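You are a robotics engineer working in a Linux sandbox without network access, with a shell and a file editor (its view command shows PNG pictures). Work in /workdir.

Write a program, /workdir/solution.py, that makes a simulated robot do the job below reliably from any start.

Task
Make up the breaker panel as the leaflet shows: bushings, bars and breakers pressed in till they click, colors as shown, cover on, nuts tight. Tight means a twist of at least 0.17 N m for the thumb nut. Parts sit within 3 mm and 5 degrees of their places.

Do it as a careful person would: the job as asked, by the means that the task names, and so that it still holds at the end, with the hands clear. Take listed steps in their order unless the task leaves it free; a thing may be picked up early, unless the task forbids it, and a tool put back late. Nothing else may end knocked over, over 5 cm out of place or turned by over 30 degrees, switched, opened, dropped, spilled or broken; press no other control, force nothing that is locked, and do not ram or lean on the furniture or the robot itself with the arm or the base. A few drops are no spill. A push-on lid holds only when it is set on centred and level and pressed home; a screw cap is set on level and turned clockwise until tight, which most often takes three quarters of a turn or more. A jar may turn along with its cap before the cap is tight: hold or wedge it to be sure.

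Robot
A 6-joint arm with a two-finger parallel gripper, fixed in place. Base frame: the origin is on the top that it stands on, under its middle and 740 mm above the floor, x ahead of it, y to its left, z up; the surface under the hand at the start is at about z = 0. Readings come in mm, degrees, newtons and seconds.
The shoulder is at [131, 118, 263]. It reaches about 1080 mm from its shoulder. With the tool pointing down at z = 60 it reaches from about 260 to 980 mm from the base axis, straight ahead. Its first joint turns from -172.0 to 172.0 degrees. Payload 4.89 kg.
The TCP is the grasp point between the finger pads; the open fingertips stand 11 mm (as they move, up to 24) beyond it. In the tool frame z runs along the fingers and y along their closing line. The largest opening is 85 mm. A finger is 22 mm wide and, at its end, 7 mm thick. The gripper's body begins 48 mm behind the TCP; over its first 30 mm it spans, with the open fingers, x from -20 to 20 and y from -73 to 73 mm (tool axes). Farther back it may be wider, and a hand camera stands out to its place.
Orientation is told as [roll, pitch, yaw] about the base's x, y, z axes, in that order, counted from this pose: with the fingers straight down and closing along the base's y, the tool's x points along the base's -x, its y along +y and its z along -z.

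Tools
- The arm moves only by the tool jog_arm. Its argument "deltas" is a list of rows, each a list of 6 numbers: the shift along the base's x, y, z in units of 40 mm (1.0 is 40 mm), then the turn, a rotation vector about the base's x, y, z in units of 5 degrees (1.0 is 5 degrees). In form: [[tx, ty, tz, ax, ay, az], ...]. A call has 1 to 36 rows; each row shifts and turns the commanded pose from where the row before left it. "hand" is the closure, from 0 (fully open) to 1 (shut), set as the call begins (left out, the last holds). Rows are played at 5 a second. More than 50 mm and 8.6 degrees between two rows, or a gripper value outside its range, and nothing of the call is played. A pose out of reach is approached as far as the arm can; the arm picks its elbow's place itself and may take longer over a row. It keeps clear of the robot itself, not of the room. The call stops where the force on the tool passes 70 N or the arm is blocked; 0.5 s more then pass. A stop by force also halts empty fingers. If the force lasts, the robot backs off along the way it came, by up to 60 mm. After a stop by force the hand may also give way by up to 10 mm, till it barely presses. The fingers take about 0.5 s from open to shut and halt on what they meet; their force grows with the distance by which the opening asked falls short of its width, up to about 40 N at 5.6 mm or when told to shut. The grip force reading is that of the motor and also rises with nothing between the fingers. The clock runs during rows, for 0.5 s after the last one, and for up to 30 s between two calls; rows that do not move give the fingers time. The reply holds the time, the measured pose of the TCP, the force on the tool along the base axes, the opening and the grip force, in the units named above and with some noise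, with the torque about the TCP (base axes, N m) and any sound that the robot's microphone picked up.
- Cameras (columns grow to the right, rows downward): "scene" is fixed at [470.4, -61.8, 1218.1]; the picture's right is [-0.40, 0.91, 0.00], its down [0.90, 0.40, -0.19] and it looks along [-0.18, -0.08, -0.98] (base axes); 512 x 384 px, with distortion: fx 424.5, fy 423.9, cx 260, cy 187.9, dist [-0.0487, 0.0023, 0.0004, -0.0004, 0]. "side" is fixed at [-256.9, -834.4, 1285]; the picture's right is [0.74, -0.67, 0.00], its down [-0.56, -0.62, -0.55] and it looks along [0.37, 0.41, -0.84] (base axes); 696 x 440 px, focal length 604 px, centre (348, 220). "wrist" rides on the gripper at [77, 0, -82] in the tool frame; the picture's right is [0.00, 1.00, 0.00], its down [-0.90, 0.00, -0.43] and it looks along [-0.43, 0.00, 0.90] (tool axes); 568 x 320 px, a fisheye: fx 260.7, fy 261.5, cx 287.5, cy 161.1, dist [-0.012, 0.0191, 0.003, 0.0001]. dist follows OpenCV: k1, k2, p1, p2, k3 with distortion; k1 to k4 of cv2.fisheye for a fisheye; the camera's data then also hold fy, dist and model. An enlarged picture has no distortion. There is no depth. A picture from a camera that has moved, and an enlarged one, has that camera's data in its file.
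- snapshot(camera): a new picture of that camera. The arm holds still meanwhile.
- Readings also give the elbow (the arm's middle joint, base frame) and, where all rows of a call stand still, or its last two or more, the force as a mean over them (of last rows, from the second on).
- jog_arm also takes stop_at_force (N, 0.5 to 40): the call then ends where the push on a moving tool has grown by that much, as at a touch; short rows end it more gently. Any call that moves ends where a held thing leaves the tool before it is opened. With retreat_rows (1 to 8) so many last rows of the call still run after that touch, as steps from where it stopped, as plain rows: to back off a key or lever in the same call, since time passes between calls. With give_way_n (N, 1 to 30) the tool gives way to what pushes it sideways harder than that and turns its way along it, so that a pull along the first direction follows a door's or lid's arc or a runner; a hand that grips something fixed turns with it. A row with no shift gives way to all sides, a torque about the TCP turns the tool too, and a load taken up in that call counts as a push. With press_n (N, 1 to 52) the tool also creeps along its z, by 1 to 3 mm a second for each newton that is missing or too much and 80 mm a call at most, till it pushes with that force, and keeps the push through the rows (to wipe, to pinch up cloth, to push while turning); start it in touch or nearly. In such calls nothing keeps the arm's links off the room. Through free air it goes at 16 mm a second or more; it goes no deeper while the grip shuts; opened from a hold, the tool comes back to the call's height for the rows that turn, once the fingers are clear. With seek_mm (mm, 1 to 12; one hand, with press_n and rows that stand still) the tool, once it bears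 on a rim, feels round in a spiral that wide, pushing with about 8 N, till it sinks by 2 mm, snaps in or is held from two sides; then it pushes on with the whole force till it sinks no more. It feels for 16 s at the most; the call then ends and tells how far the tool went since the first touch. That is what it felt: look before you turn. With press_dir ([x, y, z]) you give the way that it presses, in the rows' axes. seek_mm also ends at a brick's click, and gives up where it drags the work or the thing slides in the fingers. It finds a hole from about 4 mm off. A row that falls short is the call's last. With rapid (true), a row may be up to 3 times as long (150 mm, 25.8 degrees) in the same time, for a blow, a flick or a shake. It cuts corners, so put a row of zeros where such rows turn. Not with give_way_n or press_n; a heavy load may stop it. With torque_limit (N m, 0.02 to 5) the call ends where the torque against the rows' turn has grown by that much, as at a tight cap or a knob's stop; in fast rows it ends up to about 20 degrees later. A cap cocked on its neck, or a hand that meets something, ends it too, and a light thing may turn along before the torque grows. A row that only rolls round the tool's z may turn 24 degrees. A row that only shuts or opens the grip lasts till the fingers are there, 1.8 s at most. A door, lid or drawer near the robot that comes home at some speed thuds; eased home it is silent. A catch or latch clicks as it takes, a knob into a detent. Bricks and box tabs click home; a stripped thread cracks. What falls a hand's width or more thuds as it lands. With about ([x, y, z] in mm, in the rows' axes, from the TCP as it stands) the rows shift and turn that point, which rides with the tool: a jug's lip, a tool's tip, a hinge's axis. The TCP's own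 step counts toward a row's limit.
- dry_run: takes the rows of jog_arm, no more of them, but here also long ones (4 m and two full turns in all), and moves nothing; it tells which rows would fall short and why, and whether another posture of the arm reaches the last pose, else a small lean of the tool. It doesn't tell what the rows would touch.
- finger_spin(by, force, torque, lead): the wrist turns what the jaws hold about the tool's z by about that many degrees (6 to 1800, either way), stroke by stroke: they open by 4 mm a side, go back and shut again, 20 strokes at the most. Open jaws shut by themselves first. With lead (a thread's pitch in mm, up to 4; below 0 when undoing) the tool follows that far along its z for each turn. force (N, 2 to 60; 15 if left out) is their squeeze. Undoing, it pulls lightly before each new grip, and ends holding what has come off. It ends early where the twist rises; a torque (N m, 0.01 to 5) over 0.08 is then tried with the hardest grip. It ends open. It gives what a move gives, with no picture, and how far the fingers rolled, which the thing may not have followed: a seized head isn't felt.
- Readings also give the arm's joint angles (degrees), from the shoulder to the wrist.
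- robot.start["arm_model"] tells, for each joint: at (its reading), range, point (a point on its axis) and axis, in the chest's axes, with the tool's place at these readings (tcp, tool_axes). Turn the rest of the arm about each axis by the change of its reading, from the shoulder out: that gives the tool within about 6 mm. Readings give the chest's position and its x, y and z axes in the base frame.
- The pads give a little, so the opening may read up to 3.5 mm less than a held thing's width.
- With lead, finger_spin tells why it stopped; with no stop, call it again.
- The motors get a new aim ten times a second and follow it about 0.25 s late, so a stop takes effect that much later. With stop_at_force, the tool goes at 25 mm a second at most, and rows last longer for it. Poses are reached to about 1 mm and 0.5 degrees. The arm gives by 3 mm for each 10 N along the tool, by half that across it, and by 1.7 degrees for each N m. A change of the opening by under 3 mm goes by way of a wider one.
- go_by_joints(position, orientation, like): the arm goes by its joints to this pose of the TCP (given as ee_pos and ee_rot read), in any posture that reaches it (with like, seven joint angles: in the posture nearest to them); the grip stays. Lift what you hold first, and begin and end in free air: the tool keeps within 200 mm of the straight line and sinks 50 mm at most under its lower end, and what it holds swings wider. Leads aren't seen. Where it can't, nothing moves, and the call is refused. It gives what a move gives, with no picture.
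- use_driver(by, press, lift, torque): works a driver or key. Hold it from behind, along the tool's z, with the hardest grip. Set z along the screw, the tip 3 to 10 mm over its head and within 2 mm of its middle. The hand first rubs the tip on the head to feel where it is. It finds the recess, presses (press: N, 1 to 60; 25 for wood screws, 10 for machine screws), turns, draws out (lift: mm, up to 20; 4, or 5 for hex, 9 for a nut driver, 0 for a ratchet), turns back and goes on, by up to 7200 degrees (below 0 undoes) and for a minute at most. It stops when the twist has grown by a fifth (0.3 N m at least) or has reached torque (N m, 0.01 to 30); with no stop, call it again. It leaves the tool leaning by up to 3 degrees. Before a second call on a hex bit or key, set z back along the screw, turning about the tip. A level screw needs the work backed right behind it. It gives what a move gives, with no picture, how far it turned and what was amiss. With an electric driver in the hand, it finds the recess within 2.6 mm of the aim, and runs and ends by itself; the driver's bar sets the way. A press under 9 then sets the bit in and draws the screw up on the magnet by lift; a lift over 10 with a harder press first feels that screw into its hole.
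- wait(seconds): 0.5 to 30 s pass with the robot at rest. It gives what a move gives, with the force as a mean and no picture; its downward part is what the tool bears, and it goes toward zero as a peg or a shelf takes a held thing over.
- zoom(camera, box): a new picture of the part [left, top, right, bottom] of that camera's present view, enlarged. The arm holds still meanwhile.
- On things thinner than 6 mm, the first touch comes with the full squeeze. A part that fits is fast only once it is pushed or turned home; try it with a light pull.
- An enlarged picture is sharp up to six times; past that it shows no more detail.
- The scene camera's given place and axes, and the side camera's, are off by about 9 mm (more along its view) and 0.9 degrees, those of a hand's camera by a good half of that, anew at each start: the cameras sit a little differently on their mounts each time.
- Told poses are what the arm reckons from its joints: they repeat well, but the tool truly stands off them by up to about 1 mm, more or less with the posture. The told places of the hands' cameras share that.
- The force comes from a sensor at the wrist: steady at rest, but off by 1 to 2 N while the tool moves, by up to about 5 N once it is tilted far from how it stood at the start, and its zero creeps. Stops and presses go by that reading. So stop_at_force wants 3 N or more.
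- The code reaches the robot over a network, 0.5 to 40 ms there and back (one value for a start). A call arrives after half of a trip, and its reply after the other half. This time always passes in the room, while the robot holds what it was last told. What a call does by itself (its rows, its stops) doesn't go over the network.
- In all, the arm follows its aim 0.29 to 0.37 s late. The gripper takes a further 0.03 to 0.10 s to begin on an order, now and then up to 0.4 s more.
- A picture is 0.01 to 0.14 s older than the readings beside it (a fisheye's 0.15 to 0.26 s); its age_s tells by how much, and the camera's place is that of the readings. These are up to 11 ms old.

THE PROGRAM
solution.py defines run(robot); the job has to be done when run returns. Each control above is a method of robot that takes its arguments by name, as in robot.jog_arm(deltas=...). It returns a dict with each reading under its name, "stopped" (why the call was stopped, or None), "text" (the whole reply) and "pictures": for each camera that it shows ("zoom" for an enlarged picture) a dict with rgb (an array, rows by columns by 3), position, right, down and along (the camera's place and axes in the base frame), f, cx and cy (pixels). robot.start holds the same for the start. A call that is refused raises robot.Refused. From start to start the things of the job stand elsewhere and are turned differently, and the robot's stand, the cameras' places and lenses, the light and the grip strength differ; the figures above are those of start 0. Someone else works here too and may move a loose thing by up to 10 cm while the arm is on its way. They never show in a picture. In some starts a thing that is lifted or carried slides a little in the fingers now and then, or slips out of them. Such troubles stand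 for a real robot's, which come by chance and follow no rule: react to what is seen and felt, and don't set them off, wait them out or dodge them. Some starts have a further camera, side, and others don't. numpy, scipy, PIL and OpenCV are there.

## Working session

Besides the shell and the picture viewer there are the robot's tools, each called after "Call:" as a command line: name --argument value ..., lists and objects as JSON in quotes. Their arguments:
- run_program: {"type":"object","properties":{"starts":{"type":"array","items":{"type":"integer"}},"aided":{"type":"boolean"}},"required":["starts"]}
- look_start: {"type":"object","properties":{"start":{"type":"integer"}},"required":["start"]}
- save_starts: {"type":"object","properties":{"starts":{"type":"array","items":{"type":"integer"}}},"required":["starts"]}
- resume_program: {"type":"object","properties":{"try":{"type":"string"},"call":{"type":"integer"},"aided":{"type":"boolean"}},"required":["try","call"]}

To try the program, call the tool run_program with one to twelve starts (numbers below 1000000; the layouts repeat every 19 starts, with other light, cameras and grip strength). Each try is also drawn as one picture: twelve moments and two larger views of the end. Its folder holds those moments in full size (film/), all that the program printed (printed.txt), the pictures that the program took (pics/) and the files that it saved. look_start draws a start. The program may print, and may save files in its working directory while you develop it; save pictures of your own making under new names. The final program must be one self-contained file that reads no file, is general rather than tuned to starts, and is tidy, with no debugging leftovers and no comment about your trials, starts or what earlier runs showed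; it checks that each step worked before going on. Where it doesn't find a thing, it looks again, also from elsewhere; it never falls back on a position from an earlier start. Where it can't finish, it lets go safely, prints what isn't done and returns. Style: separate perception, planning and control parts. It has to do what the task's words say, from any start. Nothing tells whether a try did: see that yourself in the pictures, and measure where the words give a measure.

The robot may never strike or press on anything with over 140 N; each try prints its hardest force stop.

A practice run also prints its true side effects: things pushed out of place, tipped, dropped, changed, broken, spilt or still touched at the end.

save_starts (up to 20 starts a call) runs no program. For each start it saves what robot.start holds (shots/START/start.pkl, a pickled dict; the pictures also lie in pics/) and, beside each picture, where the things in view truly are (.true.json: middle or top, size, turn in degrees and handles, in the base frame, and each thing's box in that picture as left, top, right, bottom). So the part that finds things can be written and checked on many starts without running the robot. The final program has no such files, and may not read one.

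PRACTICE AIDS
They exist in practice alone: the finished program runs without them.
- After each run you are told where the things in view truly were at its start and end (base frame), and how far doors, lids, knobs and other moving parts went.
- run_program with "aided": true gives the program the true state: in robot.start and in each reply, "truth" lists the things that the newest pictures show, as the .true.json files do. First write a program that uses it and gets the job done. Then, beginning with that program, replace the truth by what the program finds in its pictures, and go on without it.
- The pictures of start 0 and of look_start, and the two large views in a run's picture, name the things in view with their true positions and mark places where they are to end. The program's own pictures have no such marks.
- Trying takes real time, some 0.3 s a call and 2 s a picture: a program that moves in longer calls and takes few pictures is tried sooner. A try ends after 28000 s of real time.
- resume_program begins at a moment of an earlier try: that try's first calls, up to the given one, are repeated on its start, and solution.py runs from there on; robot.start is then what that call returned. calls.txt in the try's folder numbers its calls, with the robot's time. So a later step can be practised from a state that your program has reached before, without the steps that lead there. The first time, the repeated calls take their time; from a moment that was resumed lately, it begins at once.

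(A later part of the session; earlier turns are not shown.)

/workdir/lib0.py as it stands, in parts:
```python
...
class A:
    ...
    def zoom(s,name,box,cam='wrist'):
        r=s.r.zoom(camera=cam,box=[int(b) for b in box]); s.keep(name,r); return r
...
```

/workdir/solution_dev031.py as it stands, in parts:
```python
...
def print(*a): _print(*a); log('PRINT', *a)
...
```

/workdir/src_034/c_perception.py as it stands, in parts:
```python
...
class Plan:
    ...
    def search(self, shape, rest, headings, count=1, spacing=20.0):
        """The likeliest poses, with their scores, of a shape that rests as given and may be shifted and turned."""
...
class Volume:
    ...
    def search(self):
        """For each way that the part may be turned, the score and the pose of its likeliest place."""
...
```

Call:
run_program --starts '[63,64,65,66,67,68,69,70,71,72,73,74]'

```text
start 63: the program ran to its end; ended at 1314 s after 768 calls; force stops 0; side effects: none; picture: runs/034_start63/film.png
truly, at the start (base frame, mm): panel cover middle [276.0, 226.0, 12.0], turned -96.0 degrees; feeder bushing middle [536.0, 239.0, 11.0], turned -126.0 degrees; cable bushing middle [439.0, 258.0, 11.0], turned -100.0 degrees; cable bushing middle [501.0, 88.0, 11.0], turned -109.0 degrees; cable bushing middle [508.0, 33.0, 11.0], turned -85.0 degrees; cable bushing middle [445.0, 32.0, 11.0], turned -97.0 degrees; neutral bar middle [110.0, -387.0, 11.0], turned -104.0 degrees; ground bar middle [123.0, -555.0, 11.0], turned -126.0 degrees; main breaker middle [426.0, -405.0, 37.0], turned -82.0 degrees; red breaker middle [463.0, -649.0, 37.0], turned -114.0 degrees; yellow breaker middle [292.0, -427.0, 37.0], turned -96.0 degrees; blue breaker middle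 [312.0, -667.0, 37.0], turned -108.0 degrees; white breaker middle [296.0, -537.0, 37.0], turned -86.0 degrees; yellow breaker middle [284.0, -593.0, 37.0], turned -110.0 degrees; green breaker middle [269.0, -476.0, 37.0], turned -87.0 degrees; blue breaker middle [420.0, -473.0, 37.0], turned -101.0 degrees
truly, at the end (base frame, mm): panel cover middle [300.0, -190.0, 97.0], turned -90.0 degrees; feeder bushing middle [368.0, -75.0, 24.0], turned -149.0 degrees; cable bushing middle [368.0, -314.0, 24.0], turned -174.0 degrees; cable bushing middle [368.0, -256.0, 24.0], turned -169.0 degrees; cable bushing middle [368.0, -198.0, 24.0], turned -130.0 degrees; cable bushing middle [368.0, -140.0, 24.0], turned -128.0 degrees; neutral bar middle [225.0, -118.0, 32.0], turned -90.0 degrees; ground bar middle [225.0, -262.0, 32.0], turned -90.0 degrees; main breaker middle [294.0, -76.0, 64.0], turned -90.0 degrees; red breaker middle [294.0, -126.0, 64.0], turned -90.0 degrees; yellow breaker middle [294.0, -164.0, 64.0], turned -89.0 degrees; blue breaker middle [294.0, -291.0, 64.0], turned -90.0 degrees; white breaker middle [294.0, -215.0, 64.0], turned -90.0 degrees; yellow breaker middle [294.0, -317.0, 64.0], turned -90.0 degrees; green breaker middle [294.0, -266.0, 64.0], turned -90.0 degrees; blue breaker middle [294.0, -190.0, 64.0], turned -90.0 degrees
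The panel is made up.

start 64: the program ran to its end; ended at 1422 s after 865 calls; force stops 0; side effects: none; picture: runs/034_start64/film.png
truly, at the start (base frame, mm): panel cover middle [289.0, 208.0, 12.0], turned -93.0 degrees; feeder bushing middle [499.0, 255.0, 11.0], turned -101.0 degrees; cable bushing middle [439.0, 225.0, 11.0], turned -116.0 degrees; cable bushing middle [497.0, 86.0, 11.0], turned -74.0 degrees; cable bushing middle [468.0, 137.0, 11.0], turned -79.0 degrees; cable bushing middle [441.0, 71.0, 11.0], turned -113.0 degrees; neutral bar middle [117.0, -351.0, 11.0], turned -58.0 degrees; ground bar middle [106.0, -592.0, 11.0], turned -78.0 degrees; main breaker middle [412.0, -433.0, 37.0], turned -70.0 degrees; red breaker middle [387.0, -660.0, 37.0], turned -95.0 degrees; yellow breaker middle [269.0, -412.0, 37.0], turned -104.0 degrees; blue breaker middle [262.0, -664.0, 37.0], turned -91.0 degrees; white breaker middle [269.0, -536.0, 37.0], turned -90.0 degrees; yellow breaker middle [294.0, -595.0, 37.0], turned -99.0 degrees; green breaker middle [303.0, -475.0, 37.0], turned -75.0 degrees; blue breaker middle [411.0, -508.0, 37.0], turned -89.0 degrees
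truly, at the end (base frame, mm): panel cover middle [301.0, -189.0, 97.0], turned -90.0 degrees; feeder bushing middle [368.0, -75.0, 24.0], turned -93.0 degrees; cable bushing middle [368.0, -314.0, 24.0], turned 171.0 degrees; cable bushing middle [368.0, -256.0, 24.0], turned -59.0 degrees; cable bushing middle [368.0, -198.0, 24.0], turned -138.0 degrees; cable bushing middle [368.0, -140.0, 24.0], turned -139.0 degrees; neutral bar middle [225.0, -118.0, 32.0], turned -90.0 degrees; ground bar middle [225.0, -262.0, 32.0], turned -90.0 degrees; main breaker middle [294.0, -76.0, 64.0], turned -90.0 degrees; red breaker middle [294.0, -126.0, 64.0], turned -90.0 degrees; yellow breaker middle [294.0, -165.0, 64.0], turned -90.0 degrees; blue breaker middle [294.0, -292.0, 64.0], turned -89.0 degrees; white breaker middle [294.0, -215.0, 64.0], turned -90.0 degrees; yellow breaker middle [294.0, -241.0, 64.0], turned -90.0 degrees; green breaker middle [294.0, -266.0, 64.0], turned -90.0 degrees; blue breaker middle [294.0, -190.0, 64.0], turned -90.0 degrees
cable bushing in hole 2: the fingers missed the cable bushing
thumb nut on the left stud: the thumb nut slipped out of the fingers
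The panel is made up.

start 65: the program ran to its end; ended at 1372 s after 814 calls; force stops 0; side effects: none; picture: runs/034_start65/film.png
truly, at the start (base frame, mm): panel cover middle [252.0, 229.0, 12.0], turned -82.0 degrees; feeder bushing middle [471.0, 320.0, 11.0], turned -70.0 degrees; cable bushing middle [493.0, 164.0, 11.0], turned -105.0 degrees; cable bushing middle [413.0, 222.0, 11.0], turned -81.0 degrees; cable bushing middle [428.0, 129.0, 11.0], turned -80.0 degrees; cable bushing middle [440.0, 9.0, 11.0], turned -62.0 degrees; neutral bar middle [120.0, -426.0, 11.0], turned -77.0 degrees; ground bar middle [200.0, -586.0, 11.0], turned -92.0 degrees; main breaker middle [452.0, -419.0, 37.0], turned -67.0 degrees; red breaker middle [435.0, -644.0, 37.0], turned -84.0 degrees; yellow breaker middle [308.0, -404.0, 37.0], turned -91.0 degrees; blue breaker middle [261.0, -683.0, 37.0], turned -100.0 degrees; white breaker middle [301.0, -541.0, 37.0], turned -99.0 degrees; yellow breaker middle [312.0, -607.0, 37.0], turned -96.0 degrees; green breaker middle [292.0, -477.0, 37.0], turned -83.0 degrees; blue breaker middle [416.0, -499.0, 37.0], turned -82.0 degrees
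truly, at the end (base frame, mm): panel cover middle [300.0, -191.0, 97.0], turned -90.0 degrees; feeder bushing middle [368.0, -75.0, 24.0], turned -93.0 degrees; cable bushing middle [368.0, -314.0, 24.0], turned -179.0 degrees; cable bushing middle [368.0, -256.0, 24.0], turned -156.0 degrees; cable bushing middle [368.0, -198.0, 24.0], turned -139.0 degrees; neutral bar middle [225.0, -118.0, 32.0], turned -90.0 degrees; ground bar middle [225.0, -262.0, 32.0], turned -90.0 degrees; main breaker middle [294.0, -76.0, 64.0], turned -90.0 degrees; red breaker middle [294.0, -127.0, 64.0], turned -90.0 degrees; yellow breaker middle [294.0, -165.0, 64.0], turned -90.0 degrees; blue breaker middle [294.0, -292.0, 64.0], turned -90.0 degrees; white breaker middle [294.0, -215.0, 64.0], turned -90.0 degrees; yellow breaker middle [294.0, -317.0, 64.0], turned -90.0 degrees; green breaker middle [294.0, -266.0, 64.0], turned -90.0 degrees; blue breaker middle [294.0, -190.0, 64.0], turned -90.0 degrees; yellow breaker middle [294.0, -241.0, 64.0], turned -90.0 degrees
cable bushing in hole 2: the fingers missed the cable bushing
The panel is made up.

start 66: the program ran to its end; ended at 1654 s after 980 calls; force stops 0; side effects: none; picture: runs/034_start66/film.png
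truly, at the start (base frame, mm): panel cover middle [263.0, 215.0, 12.0], turned -93.0 degrees; feeder bushing middle [531.0, 228.0, 11.0], turned -57.0 degrees; cable bushing middle [532.0, 162.0, 11.0], turned -91.0 degrees; cable bushing middle [582.0, 50.0, 11.0], turned -61.0 degrees; cable bushing middle [427.0, 124.0, 11.0], turned -78.0 degrees; cable bushing middle [477.0, 43.0, 11.0], turned -100.0 degrees; neutral bar middle [93.0, -378.0, 11.0], turned -97.0 degrees; ground bar middle [106.0, -520.0, 11.0], turned -101.0 degrees; main breaker middle [395.0, -443.0, 37.0], turned -92.0 degrees; red breaker middle [484.0, -644.0, 37.0], turned -86.0 degrees; yellow breaker middle [292.0, -426.0, 37.0], turned -85.0 degrees; blue breaker middle [361.0, -677.0, 37.0], turned -116.0 degrees; white breaker middle [275.0, -540.0, 37.0], turned -87.0 degrees; yellow breaker middle [262.0, -622.0, 37.0], turned -66.0 degrees; green breaker middle [264.0, -480.0, 37.0], turned -93.0 degrees; blue breaker middle [494.0, -496.0, 37.0], turned -72.0 degrees
truly, at the end (base frame, mm): panel cover middle [300.0, -190.0, 97.0], turned -90.0 degrees; feeder bushing middle [368.0, -75.0, 24.0], turned -50.0 degrees; cable bushing middle [368.0, -256.0, 24.0], turned -151.0 degrees; cable bushing middle [368.0, -314.0, 24.0], turned -46.0 degrees; cable bushing middle [368.0, -198.0, 24.0], turned -137.0 degrees; cable bushing middle [368.0, -140.0, 24.0], turned -114.0 degrees; neutral bar middle [225.0, -118.0, 32.0], turned -90.0 degrees; ground bar middle [225.0, -262.0, 32.0], turned -90.0 degrees; main breaker middle [294.0, -76.0, 64.0], turned -90.0 degrees; red breaker middle [294.0, -126.0, 64.0], turned -90.0 degrees; yellow breaker middle [294.0, -164.0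, 64.0], turned -90.0 degrees; blue breaker middle [294.0, -291.0, 64.0], turned -90.0 degrees; white breaker middle [294.0, -215.0, 64.0], turned -90.0 degrees; yellow breaker middle [294.0, -317.0, 64.0], turned -90.0 degrees; green breaker middle [294.0, -266.0, 64.0], turned -90.0 degrees; blue breaker middle [294.0, -190.0, 64.0], turned -90.0 degrees
blue breaker in slot 10: the blue breaker slipped out of the fingers
blue breaker in slot 10: the blue breaker slipped out of the fingers
The panel is made up.

start 67: the program ran to its end; ended at 2147 s after 1297 calls; force stops 0; side effects: none; picture: runs/034_start67/film.png
truly, at the start (base frame, mm): panel cover middle [276.0, 201.0, 12.0], turned -94.0 degrees; feeder bushing middle [521.0, 271.0, 11.0], turned -89.0 degrees; cable bushing middle [568.0, 162.0, 11.0], turned -91.0 degrees; cable bushing middle [503.0, 108.0, 11.0], turned -97.0 degrees; cable bushing middle [435.0, 87.0, 11.0], turned -93.0 degrees; cable bushing middle [446.0, -1.0, 11.0], turned -65.0 degrees; neutral bar middle [128.0, -396.0, 11.0], turned -90.0 degrees; ground bar middle [100.0, -594.0, 11.0], turned -60.0 degrees; main breaker middle [417.0, -413.0, 37.0], turned -72.0 degrees; red breaker middle [523.0, -508.0, 37.0], turned -85.0 degrees; yellow breaker middle [301.0, -422.0, 37.0], turned -94.0 degrees; blue breaker middle [330.0, -671.0, 37.0], turned -115.0 degrees; white breaker middle [274.0, -522.0, 37.0], turned -96.0 degrees; yellow breaker middle [283.0, -605.0, 37.0], turned -106.0 degrees; green breaker middle [301.0, -469.0, 37.0], turned -87.0 degrees; blue breaker middle [412.0, -488.0, 37.0], turned -96.0 degrees
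truly, at the end (base frame, mm): panel cover middle [300.0, -189.0, 97.0], turned -90.0 degrees; feeder bushing middle [368.0, -75.0, 24.0], turned -97.0 degrees; cable bushing middle [368.0, -314.0, 24.0], turned 170.0 degrees; cable bushing middle [368.0, -256.0, 24.0], turned -165.0 degrees; cable bushing middle [368.0, -198.0, 24.0], turned -137.0 degrees; neutral bar middle [225.0, -118.0, 32.0], turned -90.0 degrees; ground bar middle [225.0, -262.0, 32.0], turned -90.0 degrees; main breaker middle [294.0, -76.0, 64.0], turned -90.0 degrees; red breaker middle [294.0, -127.0, 64.0], turned -90.0 degrees; yellow breaker middle [294.0, -165.0, 64.0], turned -90.0 degrees; blue breaker middle [294.0, -292.0, 64.0], turned -90.0 degrees; white breaker middle [294.0, -215.0, 64.0], turned -90.0 degrees; yellow breaker middle [294.0, -317.0, 64.0], turned -90.0 degrees; green breaker middle [294.0, -266.0, 64.0], turned -90.0 degrees; blue breaker middle [294.0, -190.0, 64.0], turned -90.0 degrees; yellow breaker middle [294.0, -241.0, 64.0], turned -90.0 degrees
green breaker in slot 9: the green breaker slipped out of the fingers
green breaker in slot 9: it is caught on something
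green breaker in slot 9: it is caught on something
blue breaker in slot 10: the blue breaker slipped out of the fingers
The panel is made up.

start 68: the program ran to its end; ended at 1299 s after 775 calls; force stops 0; side effects: none; picture: runs/034_start68/film.png
truly, at the start (base frame, mm): panel cover middle [248.0, 211.0, 12.0], turned -81.0 degrees; feeder bushing middle [531.0, 299.0, 11.0], turned -119.0 degrees; cable bushing middle [417.0, 238.0, 11.0], turned -77.0 degrees; cable bushing middle [436.0, 159.0, 11.0], turned -87.0 degrees; cable bushing middle [529.0, 36.0, 11.0], turned -61.0 degrees; cable bushing middle [465.0, 66.0, 11.0], turned -95.0 degrees; neutral bar middle [85.0, -411.0, 11.0], turned -95.0 degrees; ground bar middle [182.0, -491.0, 11.0], turned -125.0 degrees; main breaker middle [425.0, -429.0, 37.0], turned -97.0 degrees; red breaker middle [492.0, -647.0, 37.0], turned -78.0 degrees; yellow breaker middle [297.0, -418.0, 37.0], turned -88.0 degrees; blue breaker middle [337.0, -649.0, 37.0], turned -81.0 degrees; white breaker middle [303.0, -525.0, 37.0], turned -87.0 degrees; yellow breaker middle [270.0, -585.0, 37.0], turned -101.0 degrees; green breaker middle [287.0, -479.0, 37.0], turned -89.0 degrees; blue breaker middle [460.0, -503.0, 37.0], turned -94.0 degrees
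truly, at the end (base frame, mm): panel cover middle [300.0, -190.0, 97.0], turned -90.0 degrees; feeder bushing middle [368.0, -75.0, 24.0], turned 173.0 degrees; cable bushing middle [368.0, -256.0, 24.0], turned -153.0 degrees; cable bushing middle [368.0, -198.0, 24.0], turned -147.0 degrees; cable bushing middle [368.0, -314.0, 24.0], turned -75.0 degrees; cable bushing middle [368.0, -140.0, 24.0], turned -139.0 degrees; neutral bar middle [225.0, -118.0, 32.0], turned -90.0 degrees; ground bar middle [225.0, -262.0, 32.0], turned -90.0 degrees; main breaker middle [294.0, -76.0, 64.0], turned -90.0 degrees; red breaker middle [294.0, -126.0, 64.0], turned -90.0 degrees; yellow breaker middle [294.0, -164.0, 64.0], turned -90.0 degrees; blue breaker middle [294.0, -291.0, 64.0], turned -90.0 degrees; white breaker middle [294.0, -215.0, 64.0], turned -90.0 degrees; yellow breaker middle [294.0, -241.0, 64.0], turned -90.0 degrees; green breaker middle [294.0, -266.0, 64.0], turned -90.0 degrees; blue breaker middle [294.0, -190.0, 64.0], turned -90.0 degrees
The panel is made up.

start 69: the program ran to its end; ended at 1304 s after 772 calls; force stops 0; side effects: none; picture: runs/034_start69/film.png
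truly, at the start (base frame, mm): panel cover middle [255.0, 195.0, 12.0], turned -90.0 degrees; feeder bushing middle [552.0, 171.0, 11.0], turned -96.0 degrees; cable bushing middle [444.0, 251.0, 11.0], turned -83.0 degrees; cable bushing middle [495.0, 67.0, 11.0], turned -97.0 degrees; cable bushing middle [556.0, 55.0, 11.0], turned -96.0 degrees; cable bushing middle [425.0, 70.0, 11.0], turned -72.0 degrees; neutral bar middle [154.0, -394.0, 11.0], turned -67.0 degrees; ground bar middle [160.0, -628.0, 11.0], turned -122.0 degrees; main breaker middle [416.0, -435.0, 37.0], turned -102.0 degrees; red breaker middle [415.0, -649.0, 37.0], turned -96.0 degrees; yellow breaker middle [272.0, -398.0, 37.0], turned -91.0 degrees; blue breaker middle [292.0, -644.0, 37.0], turned -87.0 degrees; white breaker middle [270.0, -538.0, 37.0], turned -87.0 degrees; yellow breaker middle [308.0, -596.0, 37.0], turned -87.0 degrees; green breaker middle [271.0, -478.0, 37.0], turned -68.0 degrees; blue breaker middle [385.0, -508.0, 37.0], turned -87.0 degrees
truly, at the end (base frame, mm): panel cover middle [299.0, -190.0, 97.0], turned -90.0 degrees; feeder bushing middle [368.0, -75.0, 24.0], turned -72.0 degrees; cable bushing middle [368.0, -314.0, 24.0], turned -157.0 degrees; cable bushing middle [368.0, -198.0, 24.0], turned -141.0 degrees; cable bushing middle [368.0, -256.0, 24.0], turned -139.0 degrees; cable bushing middle [368.0, -140.0, 24.0], turned -117.0 degrees; neutral bar middle [225.0, -118.0, 32.0], turned -90.0 degrees; ground bar middle [225.0, -262.0, 32.0], turned -90.0 degrees; main breaker middle [294.0, -76.0, 64.0], turned -90.0 degrees; red breaker middle [294.0, -126.0, 64.0], turned -90.0 degrees; yellow breaker middle [294.0, -164.0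, 64.0], turned -90.0 degrees; blue breaker middle [294.0, -291.0, 64.0], turned -90.0 degrees; white breaker middle [294.0, -215.0, 64.0], turned -90.0 degrees; yellow breaker middle [294.0, -317.0, 64.0], turned -90.0 degrees; green breaker middle [294.0, -266.0, 64.0], turned -89.0 degrees; blue breaker middle [294.0, -190.0, 64.0], turned -90.0 degrees
The panel is made up.

start 70: the program ran to its end; ended at 1456 s after 812 calls; force stops 0; side effects: none; picture: runs/034_start70/film.png
truly, at the start (base frame, mm): panel cover middle [266.0, 198.0, 12.0], turned -77.0 degrees; feeder bushing middle [487.0, 278.0, 11.0], turned -95.0 degrees; cable bushing middle [528.0, 210.0, 11.0], turned -110.0 degrees; cable bushing middle [500.0, 152.0, 11.0], turned -63.0 degrees; cable bushing middle [467.0, 96.0, 11.0], turned -105.0 degrees; cable bushing middle [495.0, -42.0, 11.0], turned -57.0 degrees; neutral bar middle [63.0, -376.0, 11.0], turned -100.0 degrees; ground bar middle [189.0, -570.0, 11.0], turned -94.0 degrees; main breaker middle [404.0, -432.0, 37.0], turned -67.0 degrees; red breaker middle [414.0, -608.0, 37.0], turned -90.0 degrees; yellow breaker middle [300.0, -413.0, 37.0], turned -106.0 degrees; blue breaker middle [301.0, -645.0, 37.0], turned -112.0 degrees; white breaker middle [269.0, -535.0, 37.0], turned -102.0 degrees; yellow breaker middle [285.0, -587.0, 37.0], turned -90.0 degrees; green breaker middle [304.0, -467.0, 37.0], turned -87.0 degrees; blue breaker middle [400.0, -507.0, 37.0], turned -97.0 degrees
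truly, at the end (base frame, mm): panel cover middle [300.0, -190.0, 97.0], turned -90.0 degrees; feeder bushing middle [368.0, -75.0, 24.0], turned -161.0 degrees; cable bushing middle [368.0, -314.0, 24.0], turned 177.0 degrees; cable bushing middle [368.0, -256.0, 24.0], turned -123.0 degrees; cable bushing middle [368.0, -198.0, 24.0], turned -150.0 degrees; cable bushing middle [368.0, -140.0, 24.0], turned -147.0 degrees; neutral bar middle [225.0, -118.0, 32.0], turned -90.0 degrees; ground bar middle [225.0, -262.0, 32.0], turned -90.0 degrees; main breaker middle [294.0, -76.0, 64.0], turned -90.0 degrees; red breaker middle [294.0, -126.0, 64.0], turned -90.0 degrees; yellow breaker middle [294.0, -164.0, 64.0], turned -90.0 degrees; blue breaker middle [294.0, -291.0, 64.0], turned -90.0 degrees; white breaker middle [294.0, -215.0, 64.0], turned -90.0 degrees; yellow breaker middle [294.0, -317.0, 64.0], turned -90.0 degrees; green breaker middle [294.0, -266.0, 64.0], turned -90.0 degrees; blue breaker middle [294.0, -190.0, 64.0], turned -90.0 degrees
The panel is made up.

start 71: the program ran to its end; ended at 2177 s after 1232 calls; force stops 0; side effects: none; picture: runs/034_start71/film.png
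truly, at the start (base frame, mm): panel cover middle [259.0, 227.0, 12.0], turned -80.0 degrees; feeder bushing middle [548.0, 173.0, 11.0], turned -98.0 degrees; cable bushing middle [495.0, 197.0, 11.0], turned -95.0 degrees; cable bushing middle [547.0, 119.0, 11.0], turned -75.0 degrees; cable bushing middle [445.0, 103.0, 11.0], turned -84.0 degrees; cable bushing middle [447.0, -6.0, 11.0], turned -83.0 degrees; neutral bar middle [141.0, -455.0, 11.0], turned -93.0 degrees; ground bar middle [182.0, -581.0, 11.0], turned -119.0 degrees; main breaker middle [396.0, -411.0, 37.0], turned -88.0 degrees; red breaker middle [406.0, -666.0, 37.0], turned -109.0 degrees; yellow breaker middle [280.0, -424.0, 37.0], turned -106.0 degrees; blue breaker middle [305.0, -635.0, 37.0], turned -89.0 degrees; white breaker middle [285.0, -524.0, 37.0], turned -96.0 degrees; yellow breaker middle [273.0, -574.0, 37.0], turned -98.0 degrees; green breaker middle [285.0, -474.0, 37.0], turned -90.0 degrees; blue breaker middle [510.0, -488.0, 37.0], turned -74.0 degrees
truly, at the end (base frame, mm): panel cover middle [300.0, -189.0, 97.0], turned -90.0 degrees; feeder bushing middle [368.0, -75.0, 24.0], turned -16.0 degrees; cable bushing middle [368.0, -256.0, 24.0], turned -168.0 degrees; cable bushing middle [368.0, -198.0, 24.0], turned -135.0 degrees; cable bushing middle [368.0, -314.0, 24.0], turned -29.0 degrees; neutral bar middle [225.0, -118.0, 32.0], turned -90.0 degrees; ground bar middle [225.0, -262.0, 32.0], turned -90.0 degrees; main breaker middle [294.0, -76.0, 64.0], turned -90.0 degrees; red breaker middle [294.0, -127.0, 64.0], turned -90.0 degrees; yellow breaker middle [294.0, -165.0, 64.0], turned -90.0 degrees; blue breaker middle [294.0, -190.0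, 64.0], turned -90.0 degrees; white breaker middle [294.0, -215.0, 64.0], turned -90.0 degrees; yellow breaker middle [294.0, -241.0, 64.0], turned -90.0 degrees; green breaker middle [294.0, -266.0, 64.0], turned -90.0 degrees; blue breaker middle [294.0, -292.0, 64.0], turned -90.0 degrees; yellow breaker middle [294.0, -317.0, 64.0], turned -90.0 degrees
cable bushing in hole 3: the cable bushing slipped out of the fingers
main breaker in slot 1: the main breaker slipped out of the fingers
main breaker in slot 1: the hand met something on its way down
white breaker in slot 7: the white breaker slipped out of the fingers
thumb nut on the left stud: the thumb nut slipped out of the fingers
The panel is made up.

start 72: the program ran to its end; ended at 2166 s after 1226 calls; force stops 0; side effects: none; picture: runs/034_start72/film.png
truly, at the start (base frame, mm): panel cover middle [278.0, 202.0, 12.0], turned -96.0 degrees; feeder bushing middle [561.0, 257.0, 11.0], turned -70.0 degrees; cable bushing middle [474.0, 212.0, 11.0], turned -122.0 degrees; cable bushing middle [490.0, 114.0, 11.0], turned -97.0 degrees; cable bushing middle [434.0, 130.0, 11.0], turned -87.0 degrees; cable bushing middle [452.0, 59.0, 11.0], turned -110.0 degrees; neutral bar middle [88.0, -386.0, 11.0], turned -93.0 degrees; ground bar middle [137.0, -582.0, 11.0], turned -92.0 degrees; main breaker middle [416.0, -435.0, 37.0], turned -79.0 degrees; red breaker middle [423.0, -644.0, 37.0], turned -96.0 degrees; yellow breaker middle [277.0, -427.0, 37.0], turned -98.0 degrees; blue breaker middle [286.0, -669.0, 37.0], turned -117.0 degrees; white breaker middle [301.0, -518.0, 37.0], turned -89.0 degrees; yellow breaker middle [314.0, -607.0, 37.0], turned -94.0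 degrees; green breaker middle [285.0, -474.0, 37.0], turned -90.0 degrees; blue breaker middle [459.0, -507.0, 37.0], turned -89.0 degrees
truly, at the end (base frame, mm): panel cover middle [300.0, -190.0, 97.0], turned -90.0 degrees; feeder bushing middle [368.0, -75.0, 24.0], turned -47.0 degrees; cable bushing middle [368.0, -314.0, 24.0], turned -178.0 degrees; cable bushing middle [368.0, -256.0, 24.0], turned -97.0 degrees; cable bushing middle [368.0, -198.0, 24.0], turned -135.0 degrees; cable bushing middle [368.0, -140.0, 24.0], turned -139.0 degrees; neutral bar middle [225.0, -118.0, 32.0], turned -90.0 degrees; ground bar middle [225.0, -262.0, 32.0], turned -90.0 degrees; main breaker middle [294.0, -76.0, 64.0], turned -90.0 degrees; red breaker middle [294.0, -127.0, 64.0], turned -90.0 degrees; yellow breaker middle [294.0, -165.0, 64.0], turned -90.0 degrees; blue breaker middle [294.0, -190.0, 64.0], turned -90.0 degrees; white breaker middle [294.0, -215.0, 64.0], turned -90.0 degrees; yellow breaker middle [294.0, -317.0, 64.0], turned -90.0 degrees; green breaker middle [294.0, -266.0, 64.0], turned -89.0 degrees; blue breaker middle [294.0, -292.0, 64.0], turned -90.0 degrees
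cable bushing in hole 5: the cable bushing slipped out of the fingers
cable bushing in hole 5: the cable bushing slipped out of the fingers
red breaker in slot 3: the red breaker slipped out of the fingers
red breaker in slot 3: the red breaker slipped out of the fingers
blue breaker in slot 6: the blue breaker slipped out of the fingers
The panel is made up.

start 73: the program ran to its end; ended at 1906 s after 1094 calls; force stops 0; side effects: none; picture: runs/034_start73/film.png
truly, at the start (base frame, mm): panel cover middle [271.0, 215.0, 12.0], turned -83.0 degrees; feeder bushing middle [550.0, 276.0, 11.0], turned -118.0 degrees; cable bushing middle [501.0, 174.0, 11.0], turned -70.0 degrees; cable bushing middle [436.0, 154.0, 11.0], turned -79.0 degrees; cable bushing middle [486.0, 96.0, 11.0], turned -110.0 degrees; cable bushing middle [431.0, 99.0, 11.0], turned -85.0 degrees; neutral bar middle [176.0, -466.0, 11.0], turned -93.0 degrees; ground bar middle [83.0, -496.0, 11.0], turned -126.0 degrees; main breaker middle [404.0, -438.0, 37.0], turned -82.0 degrees; red breaker middle [444.0, -640.0, 37.0], turned -119.0 degrees; yellow breaker middle [273.0, -421.0, 37.0], turned -92.0 degrees; blue breaker middle [288.0, -679.0, 37.0], turned -106.0 degrees; white breaker middle [262.0, -521.0, 37.0], turned -89.0 degrees; yellow breaker middle [274.0, -591.0, 37.0], turned -65.0 degrees; green breaker middle [286.0, -469.0, 37.0], turned -89.0 degrees; blue breaker middle [432.0, -511.0, 37.0], turned -83.0 degrees
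truly, at the end (base frame, mm): panel cover middle [299.0, -191.0, 97.0], turned -90.0 degrees; feeder bushing middle [368.0, -75.0, 24.0], turned -126.0 degrees; cable bushing middle [368.0, -256.0, 24.0], turned -131.0 degrees; cable bushing middle [368.0, -198.0, 24.0], turned -138.0 degrees; cable bushing middle [368.0, -140.0, 24.0], turned -155.0 degrees; cable bushing middle [368.0, -314.0, 24.0], turned -103.0 degrees; neutral bar middle [225.0, -118.0, 32.0], turned -90.0 degrees; ground bar middle [225.0, -262.0, 32.0], turned -90.0 degrees; main breaker middle [294.0, -76.0, 64.0], turned -90.0 degrees; red breaker middle [294.0, -127.0, 64.0], turned -90.0 degrees; yellow breaker middle [294.0, -165.0, 64.0], turned -90.0 degrees; blue breaker middle [294.0, -292.0, 64.0], turned -90.0 degrees; white breaker middle [294.0, -215.0, 64.0], turned -90.0 degrees; yellow breaker middle [294.0, -317.0, 64.0], turned -90.0 degrees; green breaker middle [294.0, -266.0, 64.0], turned -90.0 degrees; blue breaker middle [294.0, -190.0, 64.0], turned -90.0 degrees
cable bushing in hole 2: the cable bushing slipped out of the fingers
neutral bar in its seat: the neutral bar slipped out of the fingers
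red breaker in slot 3: the red breaker slipped out of the fingers
The panel is made up.

start 74: the program ran to its end; ended at 1946 s after 1195 calls; force stops 0; side effects: none; picture: runs/034_start74/film.png
truly, at the start (base frame, mm): panel cover middle [299.0, 207.0, 12.0], turned -88.0 degrees; feeder bushing middle [560.0, 255.0, 11.0], turned -91.0 degrees; cable bushing middle [444.0, 260.0, 11.0], turned -110.0 degrees; cable bushing middle [503.0, 42.0, 11.0], turned -87.0 degrees; cable bushing middle [558.0, 61.0, 11.0], turned -54.0 degrees; cable bushing middle [446.0, 58.0, 11.0], turned -113.0 degrees; neutral bar middle [136.0, -387.0, 11.0], turned -55.0 degrees; ground bar middle [164.0, -538.0, 11.0], turned -94.0 degrees; main breaker middle [415.0, -412.0, 37.0], turned -84.0 degrees; red breaker middle [398.0, -636.0, 37.0], turned -56.0 degrees; yellow breaker middle [316.0, -418.0, 37.0], turned -81.0 degrees; blue breaker middle [292.0, -690.0, 37.0], turned -111.0 degrees; white breaker middle [281.0, -517.0, 37.0], turned -86.0 degrees; yellow breaker middle [297.0, -595.0, 37.0], turned -90.0 degrees; green breaker middle [289.0, -467.0, 37.0], turned -95.0 degrees; blue breaker middle [424.0, -482.0, 37.0], turned -112.0 degrees
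truly, at the end (base frame, mm): panel cover middle [301.0, -190.0, 97.0], turned -90.0 degrees; feeder bushing middle [368.0, -75.0, 24.0], turned -83.0 degrees; cable bushing middle [368.0, -198.0, 24.0], turned 175.0 degrees; cable bushing middle [368.0, -256.0, 24.0], turned -163.0 degrees; cable bushing middle [368.0, -314.0, 24.0], turned -87.0 degrees; cable bushing middle [368.0, -140.0, 24.0], turned -129.0 degrees; neutral bar middle [225.0, -118.0, 32.0], turned -90.0 degrees; ground bar middle [225.0, -262.0, 32.0], turned -90.0 degrees; main breaker middle [294.0, -76.0, 64.0], turned -90.0 degrees; red breaker middle [294.0, -126.0, 64.0], turned -90.0 degrees; yellow breaker middle [294.0, -164.0, 64.0], turned -90.0 degrees; blue breaker middle [294.0, -291.0, 64.0], turned -90.0 degrees; white breaker middle [294.0, -215.0, 64.0], turned -90.0 degrees; yellow breaker middle [294.0, -317.0, 64.0], turned -90.0 degrees; green breaker middle [294.0, -266.0, 64.0], turned -90.0 degrees; blue breaker middle [294.0, -190.0, 64.0], turned -90.0 degrees
cable bushing in hole 5: the fingers missed the cable bushing
main breaker in slot 1: the main breaker slipped out of the fingers
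white breaker in slot 7: the white breaker slipped out of the fingers
yellow breaker in slot 11: the yellow breaker slipped out of the fingers
The panel is made up.
```

```bash
cd /workdir; cmp solution.py runs/034_start74/solution.py && echo same; ls runs/034_start63 runs/034_start63/film; tail -5 runs/034_start63/calls.txt | cut -c1-300; cat runs/034_start63/printed.txt | head; ls runs/034_start63/pics | tail -6; for d in runs/034_start*; do echo $d $(grep -c finger_spin $d/calls.txt); done
```

```text
same
runs/034_start63:
calls.txt
film
film.png
pics
printed.txt
solution.py

runs/034_start63/film:
00_0s.png
01_39s.png
02_101s.png
03_151s.png
04_215s.png
05_304s.png
06_473s.png
07_648s.png
08_805s.png
09_942s.png
10_1163s.png
11_1314s.png
764 1310.4 s wait
765 1310.4 s zoom
766 1311.7 s jog_arm
767 1311.8 s dry_run
768 1313.8 s jog_arm
The panel is made up.
807_zoom.json
807_zoom.png
821_zoom.json
821_zoom.png
824_zoom.json
824_zoom.png
runs/034_start63 10
runs/034_start64 12
runs/034_start65 8
runs/034_start66 2
runs/034_start67 11
runs/034_start68 8
runs/034_start69 9
runs/034_start70 8
runs/034_start71 13
runs/034_start72 5
runs/034_start73 10
runs/034_start74 26
```

View /workdir/runs/034_start71/film.png

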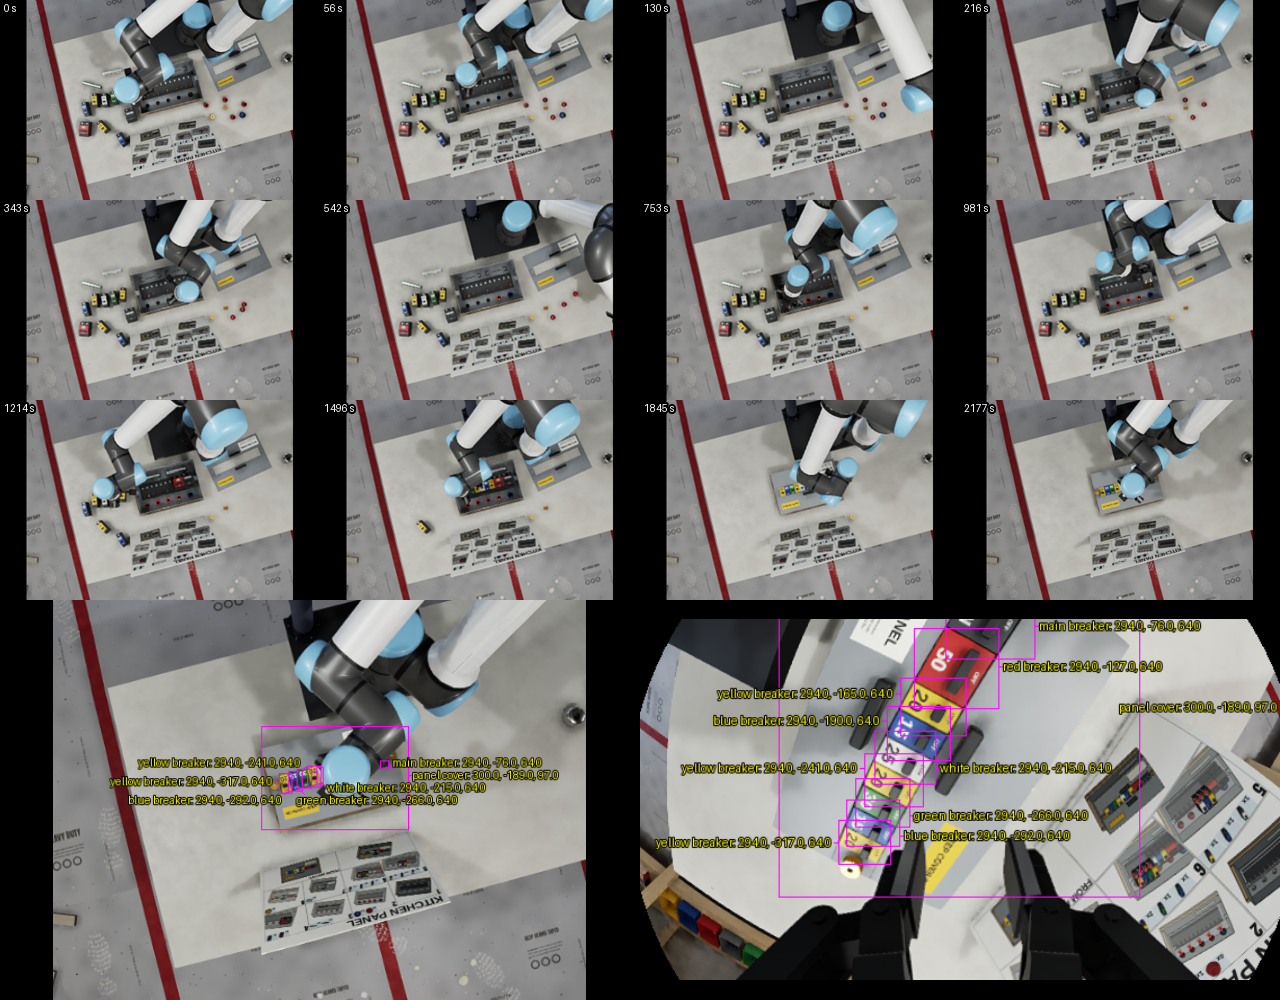

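```bash
cd /workdir && cat > t45.py <<'E'
import glob,re,sys,cv2,numpy as np
tiles=[]
for d in sorted(glob.glob(f'runs/{sys.argv[1]}_start*')):
    calls=[l.split() for l in open(d+'/calls.txt') if l.strip() and l.split()[0].isdigit()]
    names=[c[3] for c in calls]; zooms=sorted(glob.glob(d+'/pics/*_zoom.png'),key=lambda f:int(re.search(r'(\d+)_zoom',f)[1]))
    zi=[i for i,n in enumerate(names) if n=='zoom']
    groups=[]
    for i,n in enumerate(names):
        if n=='finger_spin':
            if groups and i-groups[-1][-1]<=2: groups[-1].append(i)
            else: groups.append([i])
    print(d,'strokes per nut',[len(g) for g in groups],'zooms',len(zi),len(zooms))
    for g in groups:
        k=[j for j,i in enumerate(zi) if i>g[-1]][1]-len(zi)
        im=cv2.resize(cv2.imread(zooms[k]),(200,200)); cv2.putText(im,f'{d[-2:]} n={len(g)}',(4,16),0,.55,(0,255,0),2); tiles.append(im)
while len(tiles)%6: tiles.append(np.zeros_like(tiles[0]))
cv2.imwrite('o.png',np.vstack([np.hstack(tiles[i:i+6]) for i in range(0,len(tiles),6)]))
E
python t45.py 034; grep -h "fin tighten" runs/031_start5[135]/log.txt | tail -8 | cut -c1-520
```

```text
runs/034_start63 strokes per nut [5, 5] zooms 95 95
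runs/034_start64 strokes per nut [6, 6] zooms 120 120
runs/034_start65 strokes per nut [4, 4] zooms 100 100
runs/034_start66 strokes per nut [1, 1] zooms 130 130
runs/034_start67 strokes per nut [7, 4] zooms 228 228
runs/034_start68 strokes per nut [4, 4] zooms 93 93
runs/034_start69 strokes per nut [5, 4] zooms 95 95
runs/034_start70 strokes per nut [4, 4] zooms 98 98
runs/034_start71 strokes per nut [7, 6] zooms 180 180
runs/034_start72 strokes per nut [3, 2] zooms 179 179
runs/034_start73 strokes per nut [9, 1] zooms 141 141
runs/034_start74 strokes per nut [10, 16] zooms 219 219
1483 fin tighten<fit_nut<fit<advance<advance {by: 75.0, lead: 1.0, force: 35, torque: 0.27} t2599 [293.8, -342.9, 118.3] [-0.1, -0.1, -141.1] F [0.23, -0.96, 1.04] M [0.08, -0.01, -0.02] w 34.8 hardest press of base, trunk or arm so far: 81 N | stops so far: 2 | fingers rolled: 75.0 | strokes: 2
1485 fin tighten<fit_nut<fit<advance<advance {by: 75.0, lead: 1.0, force: 35, torque: 0.27} t2611 [293.3, -343.1, 119.1] [-0.2, 0.3, -140.9] F [0.33, -1.17, 1.33] M [0.14, 0.02, -0.03] w 34.8 hardest press of base, trunk or arm so far: 81 N | stops so far: 2 | fingers rolled: 75.0 | strokes: 2
1487 fin tighten<fit_nut<fit<advance<advance {by: 75.0, lead: 1.0, force: 35, torque: 0.27} t2622 [294.7, -342.4, 119.0] [-0.1, -0.1, -141.0] F [0.16, -1.16, 1.21] M [0.13, 0.0, -0.04] w 34.8 hardest press of base, trunk or arm so far: 81 N | stops so far: 2 | fingers rolled: 75.0 | strokes: 2
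1489 fin tighten<fit_nut<fit<advance<advance {by: 75.0, lead: 1.0, force: 35, torque: 0.27} t2633 [294.3, -342.5, 119.2] [0.0, 0.2, -140.9] F [0.36, -1.44, 1.13] M [0.18, 0.04, -0.02] w 34.0 hardest press of base, trunk or arm so far: 81 N | stops so far: 2 | fingers rolled: 75.0 | strokes: 2
1491 fin tighten<fit_nut<fit<advance<advance {by: 75.0, lead: 1.0, force: 35, torque: 0.27} t2645 [294.2, -342.4, 118.9] [0.1, -0.2, -140.7] F [0.47, -1.39, 1.24] M [0.1, 0.07, -0.03] w 34.8 hardest press of base, trunk or arm so far: 81 N | stops so far: 2 | fingers rolled: 75.0 | strokes: 2
1493 fin tighten<fit_nut<fit<advance<advance {by: 75.0, lead: 1.0, force: 35, torque: 0.22} t2661 [293.5, -342.4, 119.2] [0.1, 0.1, -67.0] F [0.54, -1.09, 1.25] M [0.1, 0.09, -0.03] w 34.8 hardest press of base, trunk or arm so far: 81 N | stops so far: 2 | fingers rolled: 30.0 | strokes: 2 | stopped: the twist at the wrist rose to the torque asked for
768 fin tighten<fit_nut<fit<advance<advance {by: 75.0, lead: 1.0, force: 35, torque: 0.27} t1234 [294.2, -37.1, 118.3] [0.3, 0.2, 136.5] F [0.98, -0.46, -0.01] M [0.04, 0.17, 0.01] w 34.3 fingers rolled: 27.0 | strokes: 2 | stopped: the twist at the wrist rose to the torque asked for
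910 fin tighten<fit_nut<fit<advance<advance {by: 75.0, lead: 1.0, force: 35, torque: 0.27} t1494 [294.1, -342.9, 118.5] [-0.1, -0.1, -95.2] F [0.61, -0.48, -0.35] M [0.09, 0.09, 0.0] w 34.3 fingers rolled: 22.0 | strokes: 2 | stopped: the twist at the wrist rose to the torque asked for
```

View /workdir/o.png

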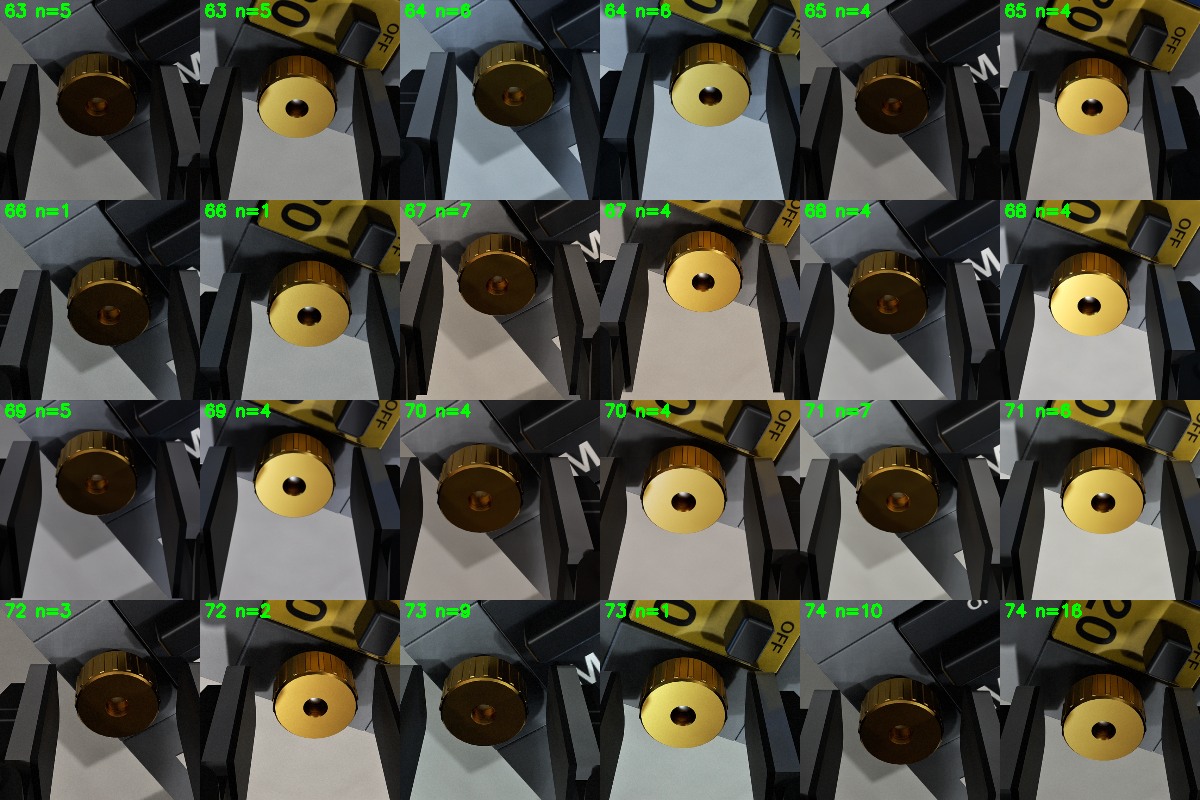

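```bash
cd /workdir && cp solution.py final_034.py && grep -n finger_spin runs/034_start74/calls.txt | awk '{printf "%s(%s) ",$1,$2}'; echo; tail -9 runs/034_start74/calls.txt; grep -n "def thumb_nut" -A10 src/b_models.py
cat > solution.py <<'E'
import numpy as np
S = [0.0] * 6
def show(tag, r):
    x = [l for l in r["text"].split("\n") if not l.startswith(("joint", "elbow", "chest", "ee_", "time", "force:", "ft_", "grip", "mean force", "hardest", "stops so"))]
    print(tag, r["ee_pos"], r["ee_rot"][2], "F", r["force"], "M", r["ft_torque"], "w", r["grip_width"], r["gripper_force"], "|".join(x))
def shot(robot):
    robot.wait(seconds=0.5); robot.zoom(camera="wrist", box=[250, 170, 325, 245])
def run(robot):
    r = robot.wait(seconds=0.5); show("open", r); z0 = np.mean([robot.wait(seconds=0.5)["ft_torque"][2] for _ in range(4)]); print("zero", z0)
    shot(robot)
    for dz in (0, -3):
        robot.jog_arm(deltas=[[0, 0, dz / 40, 0, 0, 0], S])
        r = robot.jog_arm(deltas=[S] * 6, hand=1.0); show("shut", r)
        out = []
        for k in range(12):
            r = robot.jog_arm(deltas=[[0, 0, 0, 0, 0, -0.4]]); out.append(round(r["ft_torque"][2] - z0, 3))
        print("dz", dz, "twist", out); show("end", r)
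        robot.jog_arm(deltas=[S] * 4, hand=0.62)
        robot.jog_arm(deltas=[[0, 0, 0, 0, 0, 1.2]] * 4 + [S])
        shot(robot)
E
```

```text
1004:1004(1401.3) 1006:1006(1411.6) 1008:1008(1422.5) 1010:1010(1432.9) 1012:1012(1444.7) 1014:1014(1463.0) 1016:1016(1481.9) 1018:1018(1493.4) 1020:1020(1511.7) 1022:1022(1526.7) 1156:1156(1753.3) 1158:1158(1764.2) 1160:1160(1776.1) 1162:1162(1787.0) 1164:1164(1798.6) 1166:1166(1809.8) 1168:1168(1820.8) 1170:1170(1832.0) 1172:1172(1843.5) 1174:1174(1855.1) 1176:1176(1866.6) 1178:1178(1878.2) 1180:1180(1889.7) 1182:1182(1908.3) 1184:1184(1919.9) 1186:1186(1934.1) 
1187 1937.3 s jog_arm
1188 1938.3 s wait
1189 1938.3 s zoom
1190 1941.7 s jog_arm
1191 1942.8 s wait
1192 1942.8 s zoom
1193 1944.4 s jog_arm
1194 1944.4 s dry_run
1195 1946.4 s jog_arm
99:def thumb_nut():
100-    shape = Shape(2.0).drum(11.2, (3.5, 14.6), "gold").drum(6.0, (0, 3.5)).ring(3.2, 15).ring(3.4, 0)
101-    shape.patch("gold", Shape(6).ring(7.5, 15).points)
102-    shape.patch("pit", [[0, 0, 15]]).patch("not gold", Shape(12).ring(23, 15).points)
103-    slabs = round_slabs(11.2, (3.5, 14.6)) + [slab(ACROSS_Z, (-6, 6), (-6, 6), (0, 15))]
104-    return Kind("thumb nut", "nut", shape, 0, 22.4, 6.5, slabs, ROUND_RESTS)
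105-
106-
107-def bar(name, colour, base_look):
108-    screws = np.linspace(-42, 42, 8)
109-    base, strip = ((-7.9, 7.9), (-55, 55), (0, 11.8)), ((-4.8, 4.8), (-50.8, 50.8), (11.8, 21.8))
```

Call:
resume_program --try "034_start74" --call 1190

```text
start 74: the program ran to its end; ended at 1982 s after 43 calls; force stops 0; side effects: none; picture: runs/035_start74/film.png
truly, at the start (base frame, mm): panel cover middle [299.0, 207.0, 12.0], turned -88.0 degrees; feeder bushing middle [560.0, 255.0, 11.0], turned -91.0 degrees; cable bushing middle [444.0, 260.0, 11.0], turned -110.0 degrees; cable bushing middle [503.0, 42.0, 11.0], turned -87.0 degrees; cable bushing middle [558.0, 61.0, 11.0], turned -54.0 degrees; cable bushing middle [446.0, 58.0, 11.0], turned -113.0 degrees; neutral bar middle [136.0, -387.0, 11.0], turned -55.0 degrees; ground bar middle [164.0, -538.0, 11.0], turned -94.0 degrees; main breaker middle [415.0, -412.0, 37.0], turned -84.0 degrees; red breaker middle [398.0, -636.0, 37.0], turned -56.0 degrees; yellow breaker middle [316.0, -418.0, 37.0], turned -81.0 degrees; blue breaker middle [292.0, -690.0, 37.0], turned -111.0 degrees; white breaker middle [281.0, -517.0, 37.0], turned -86.0 degrees; yellow breaker middle [297.0, -595.0, 37.0], turned -90.0 degrees; green breaker middle [289.0, -467.0, 37.0], turned -95.0 degrees; blue breaker middle [424.0, -482.0, 37.0], turned -112.0 degrees
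truly, at the end (base frame, mm): panel cover middle [301.0, -190.0, 97.0], turned -90.0 degrees; feeder bushing middle [368.0, -75.0, 24.0], turned -83.0 degrees; cable bushing middle [368.0, -198.0, 24.0], turned 175.0 degrees; cable bushing middle [368.0, -256.0, 24.0], turned -163.0 degrees; cable bushing middle [368.0, -314.0, 24.0], turned -87.0 degrees; cable bushing middle [368.0, -140.0, 24.0], turned -129.0 degrees; neutral bar middle [225.0, -118.0, 32.0], turned -90.0 degrees; ground bar middle [225.0, -262.0, 32.0], turned -90.0 degrees; main breaker middle [294.0, -76.0, 64.0], turned -90.0 degrees; red breaker middle [294.0, -126.0, 64.0], turned -90.0 degrees; yellow breaker middle [294.0, -164.0, 64.0], turned -90.0 degrees; blue breaker middle [294.0, -291.0, 64.0], turned -90.0 degrees; white breaker middle [294.0, -215.0, 64.0], turned -90.0 degrees; yellow breaker middle [294.0, -317.0, 64.0], turned -90.0 degrees; green breaker middle [294.0, -266.0, 64.0], turned -90.0 degrees; blue breaker middle [294.0, -190.0, 64.0], turned -90.0 degrees
open [294.4, -343.1, 118.3] -66.1 F [0.0, -0.4, 0.2] M [0.06, 0.0, -0.01] w 34.6 0.0 
zero -0.0125
shut [294.4, -343.1, 118.4] -66.1 F [0.5, -0.4, 0.4] M [0.12, 0.0, -0.01] w 22.4 23.3 
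dz 0 twist [np.float64(0.143), np.float64(0.202), np.float64(0.132), np.float64(0.183), np.float64(0.153), np.float64(0.162), np.float64(0.092), np.float64(0.082), np.float64(0.092), np.float64(0.102), np.float64(0.062), np.float64(0.032)]
end [294.5, -343.3, 118.2] -90.1 F [-0.1, -0.6, 0.1] M [0.09, 0.01, 0.02] w 22.8 24.0 
shut [294.5, -343.2, 115.8] -66.4 F [0.1, -0.7, 1.3] M [0.11, 0.14, 0.02] w 22.0 23.7 
dz -3 twist [np.float64(0.162), np.float64(0.232), np.float64(0.192), np.float64(0.192), np.float64(0.183), np.float64(0.153), np.float64(0.112), np.float64(0.102), np.float64(0.102), np.float64(0.062), np.float64(0.072), np.float64(0.062)]
end [294.5, -343.1, 115.6] -90.0 F [-0.3, -0.8, 0.1] M [0.11, -0.02, 0.05] w 22.8 23.8
```

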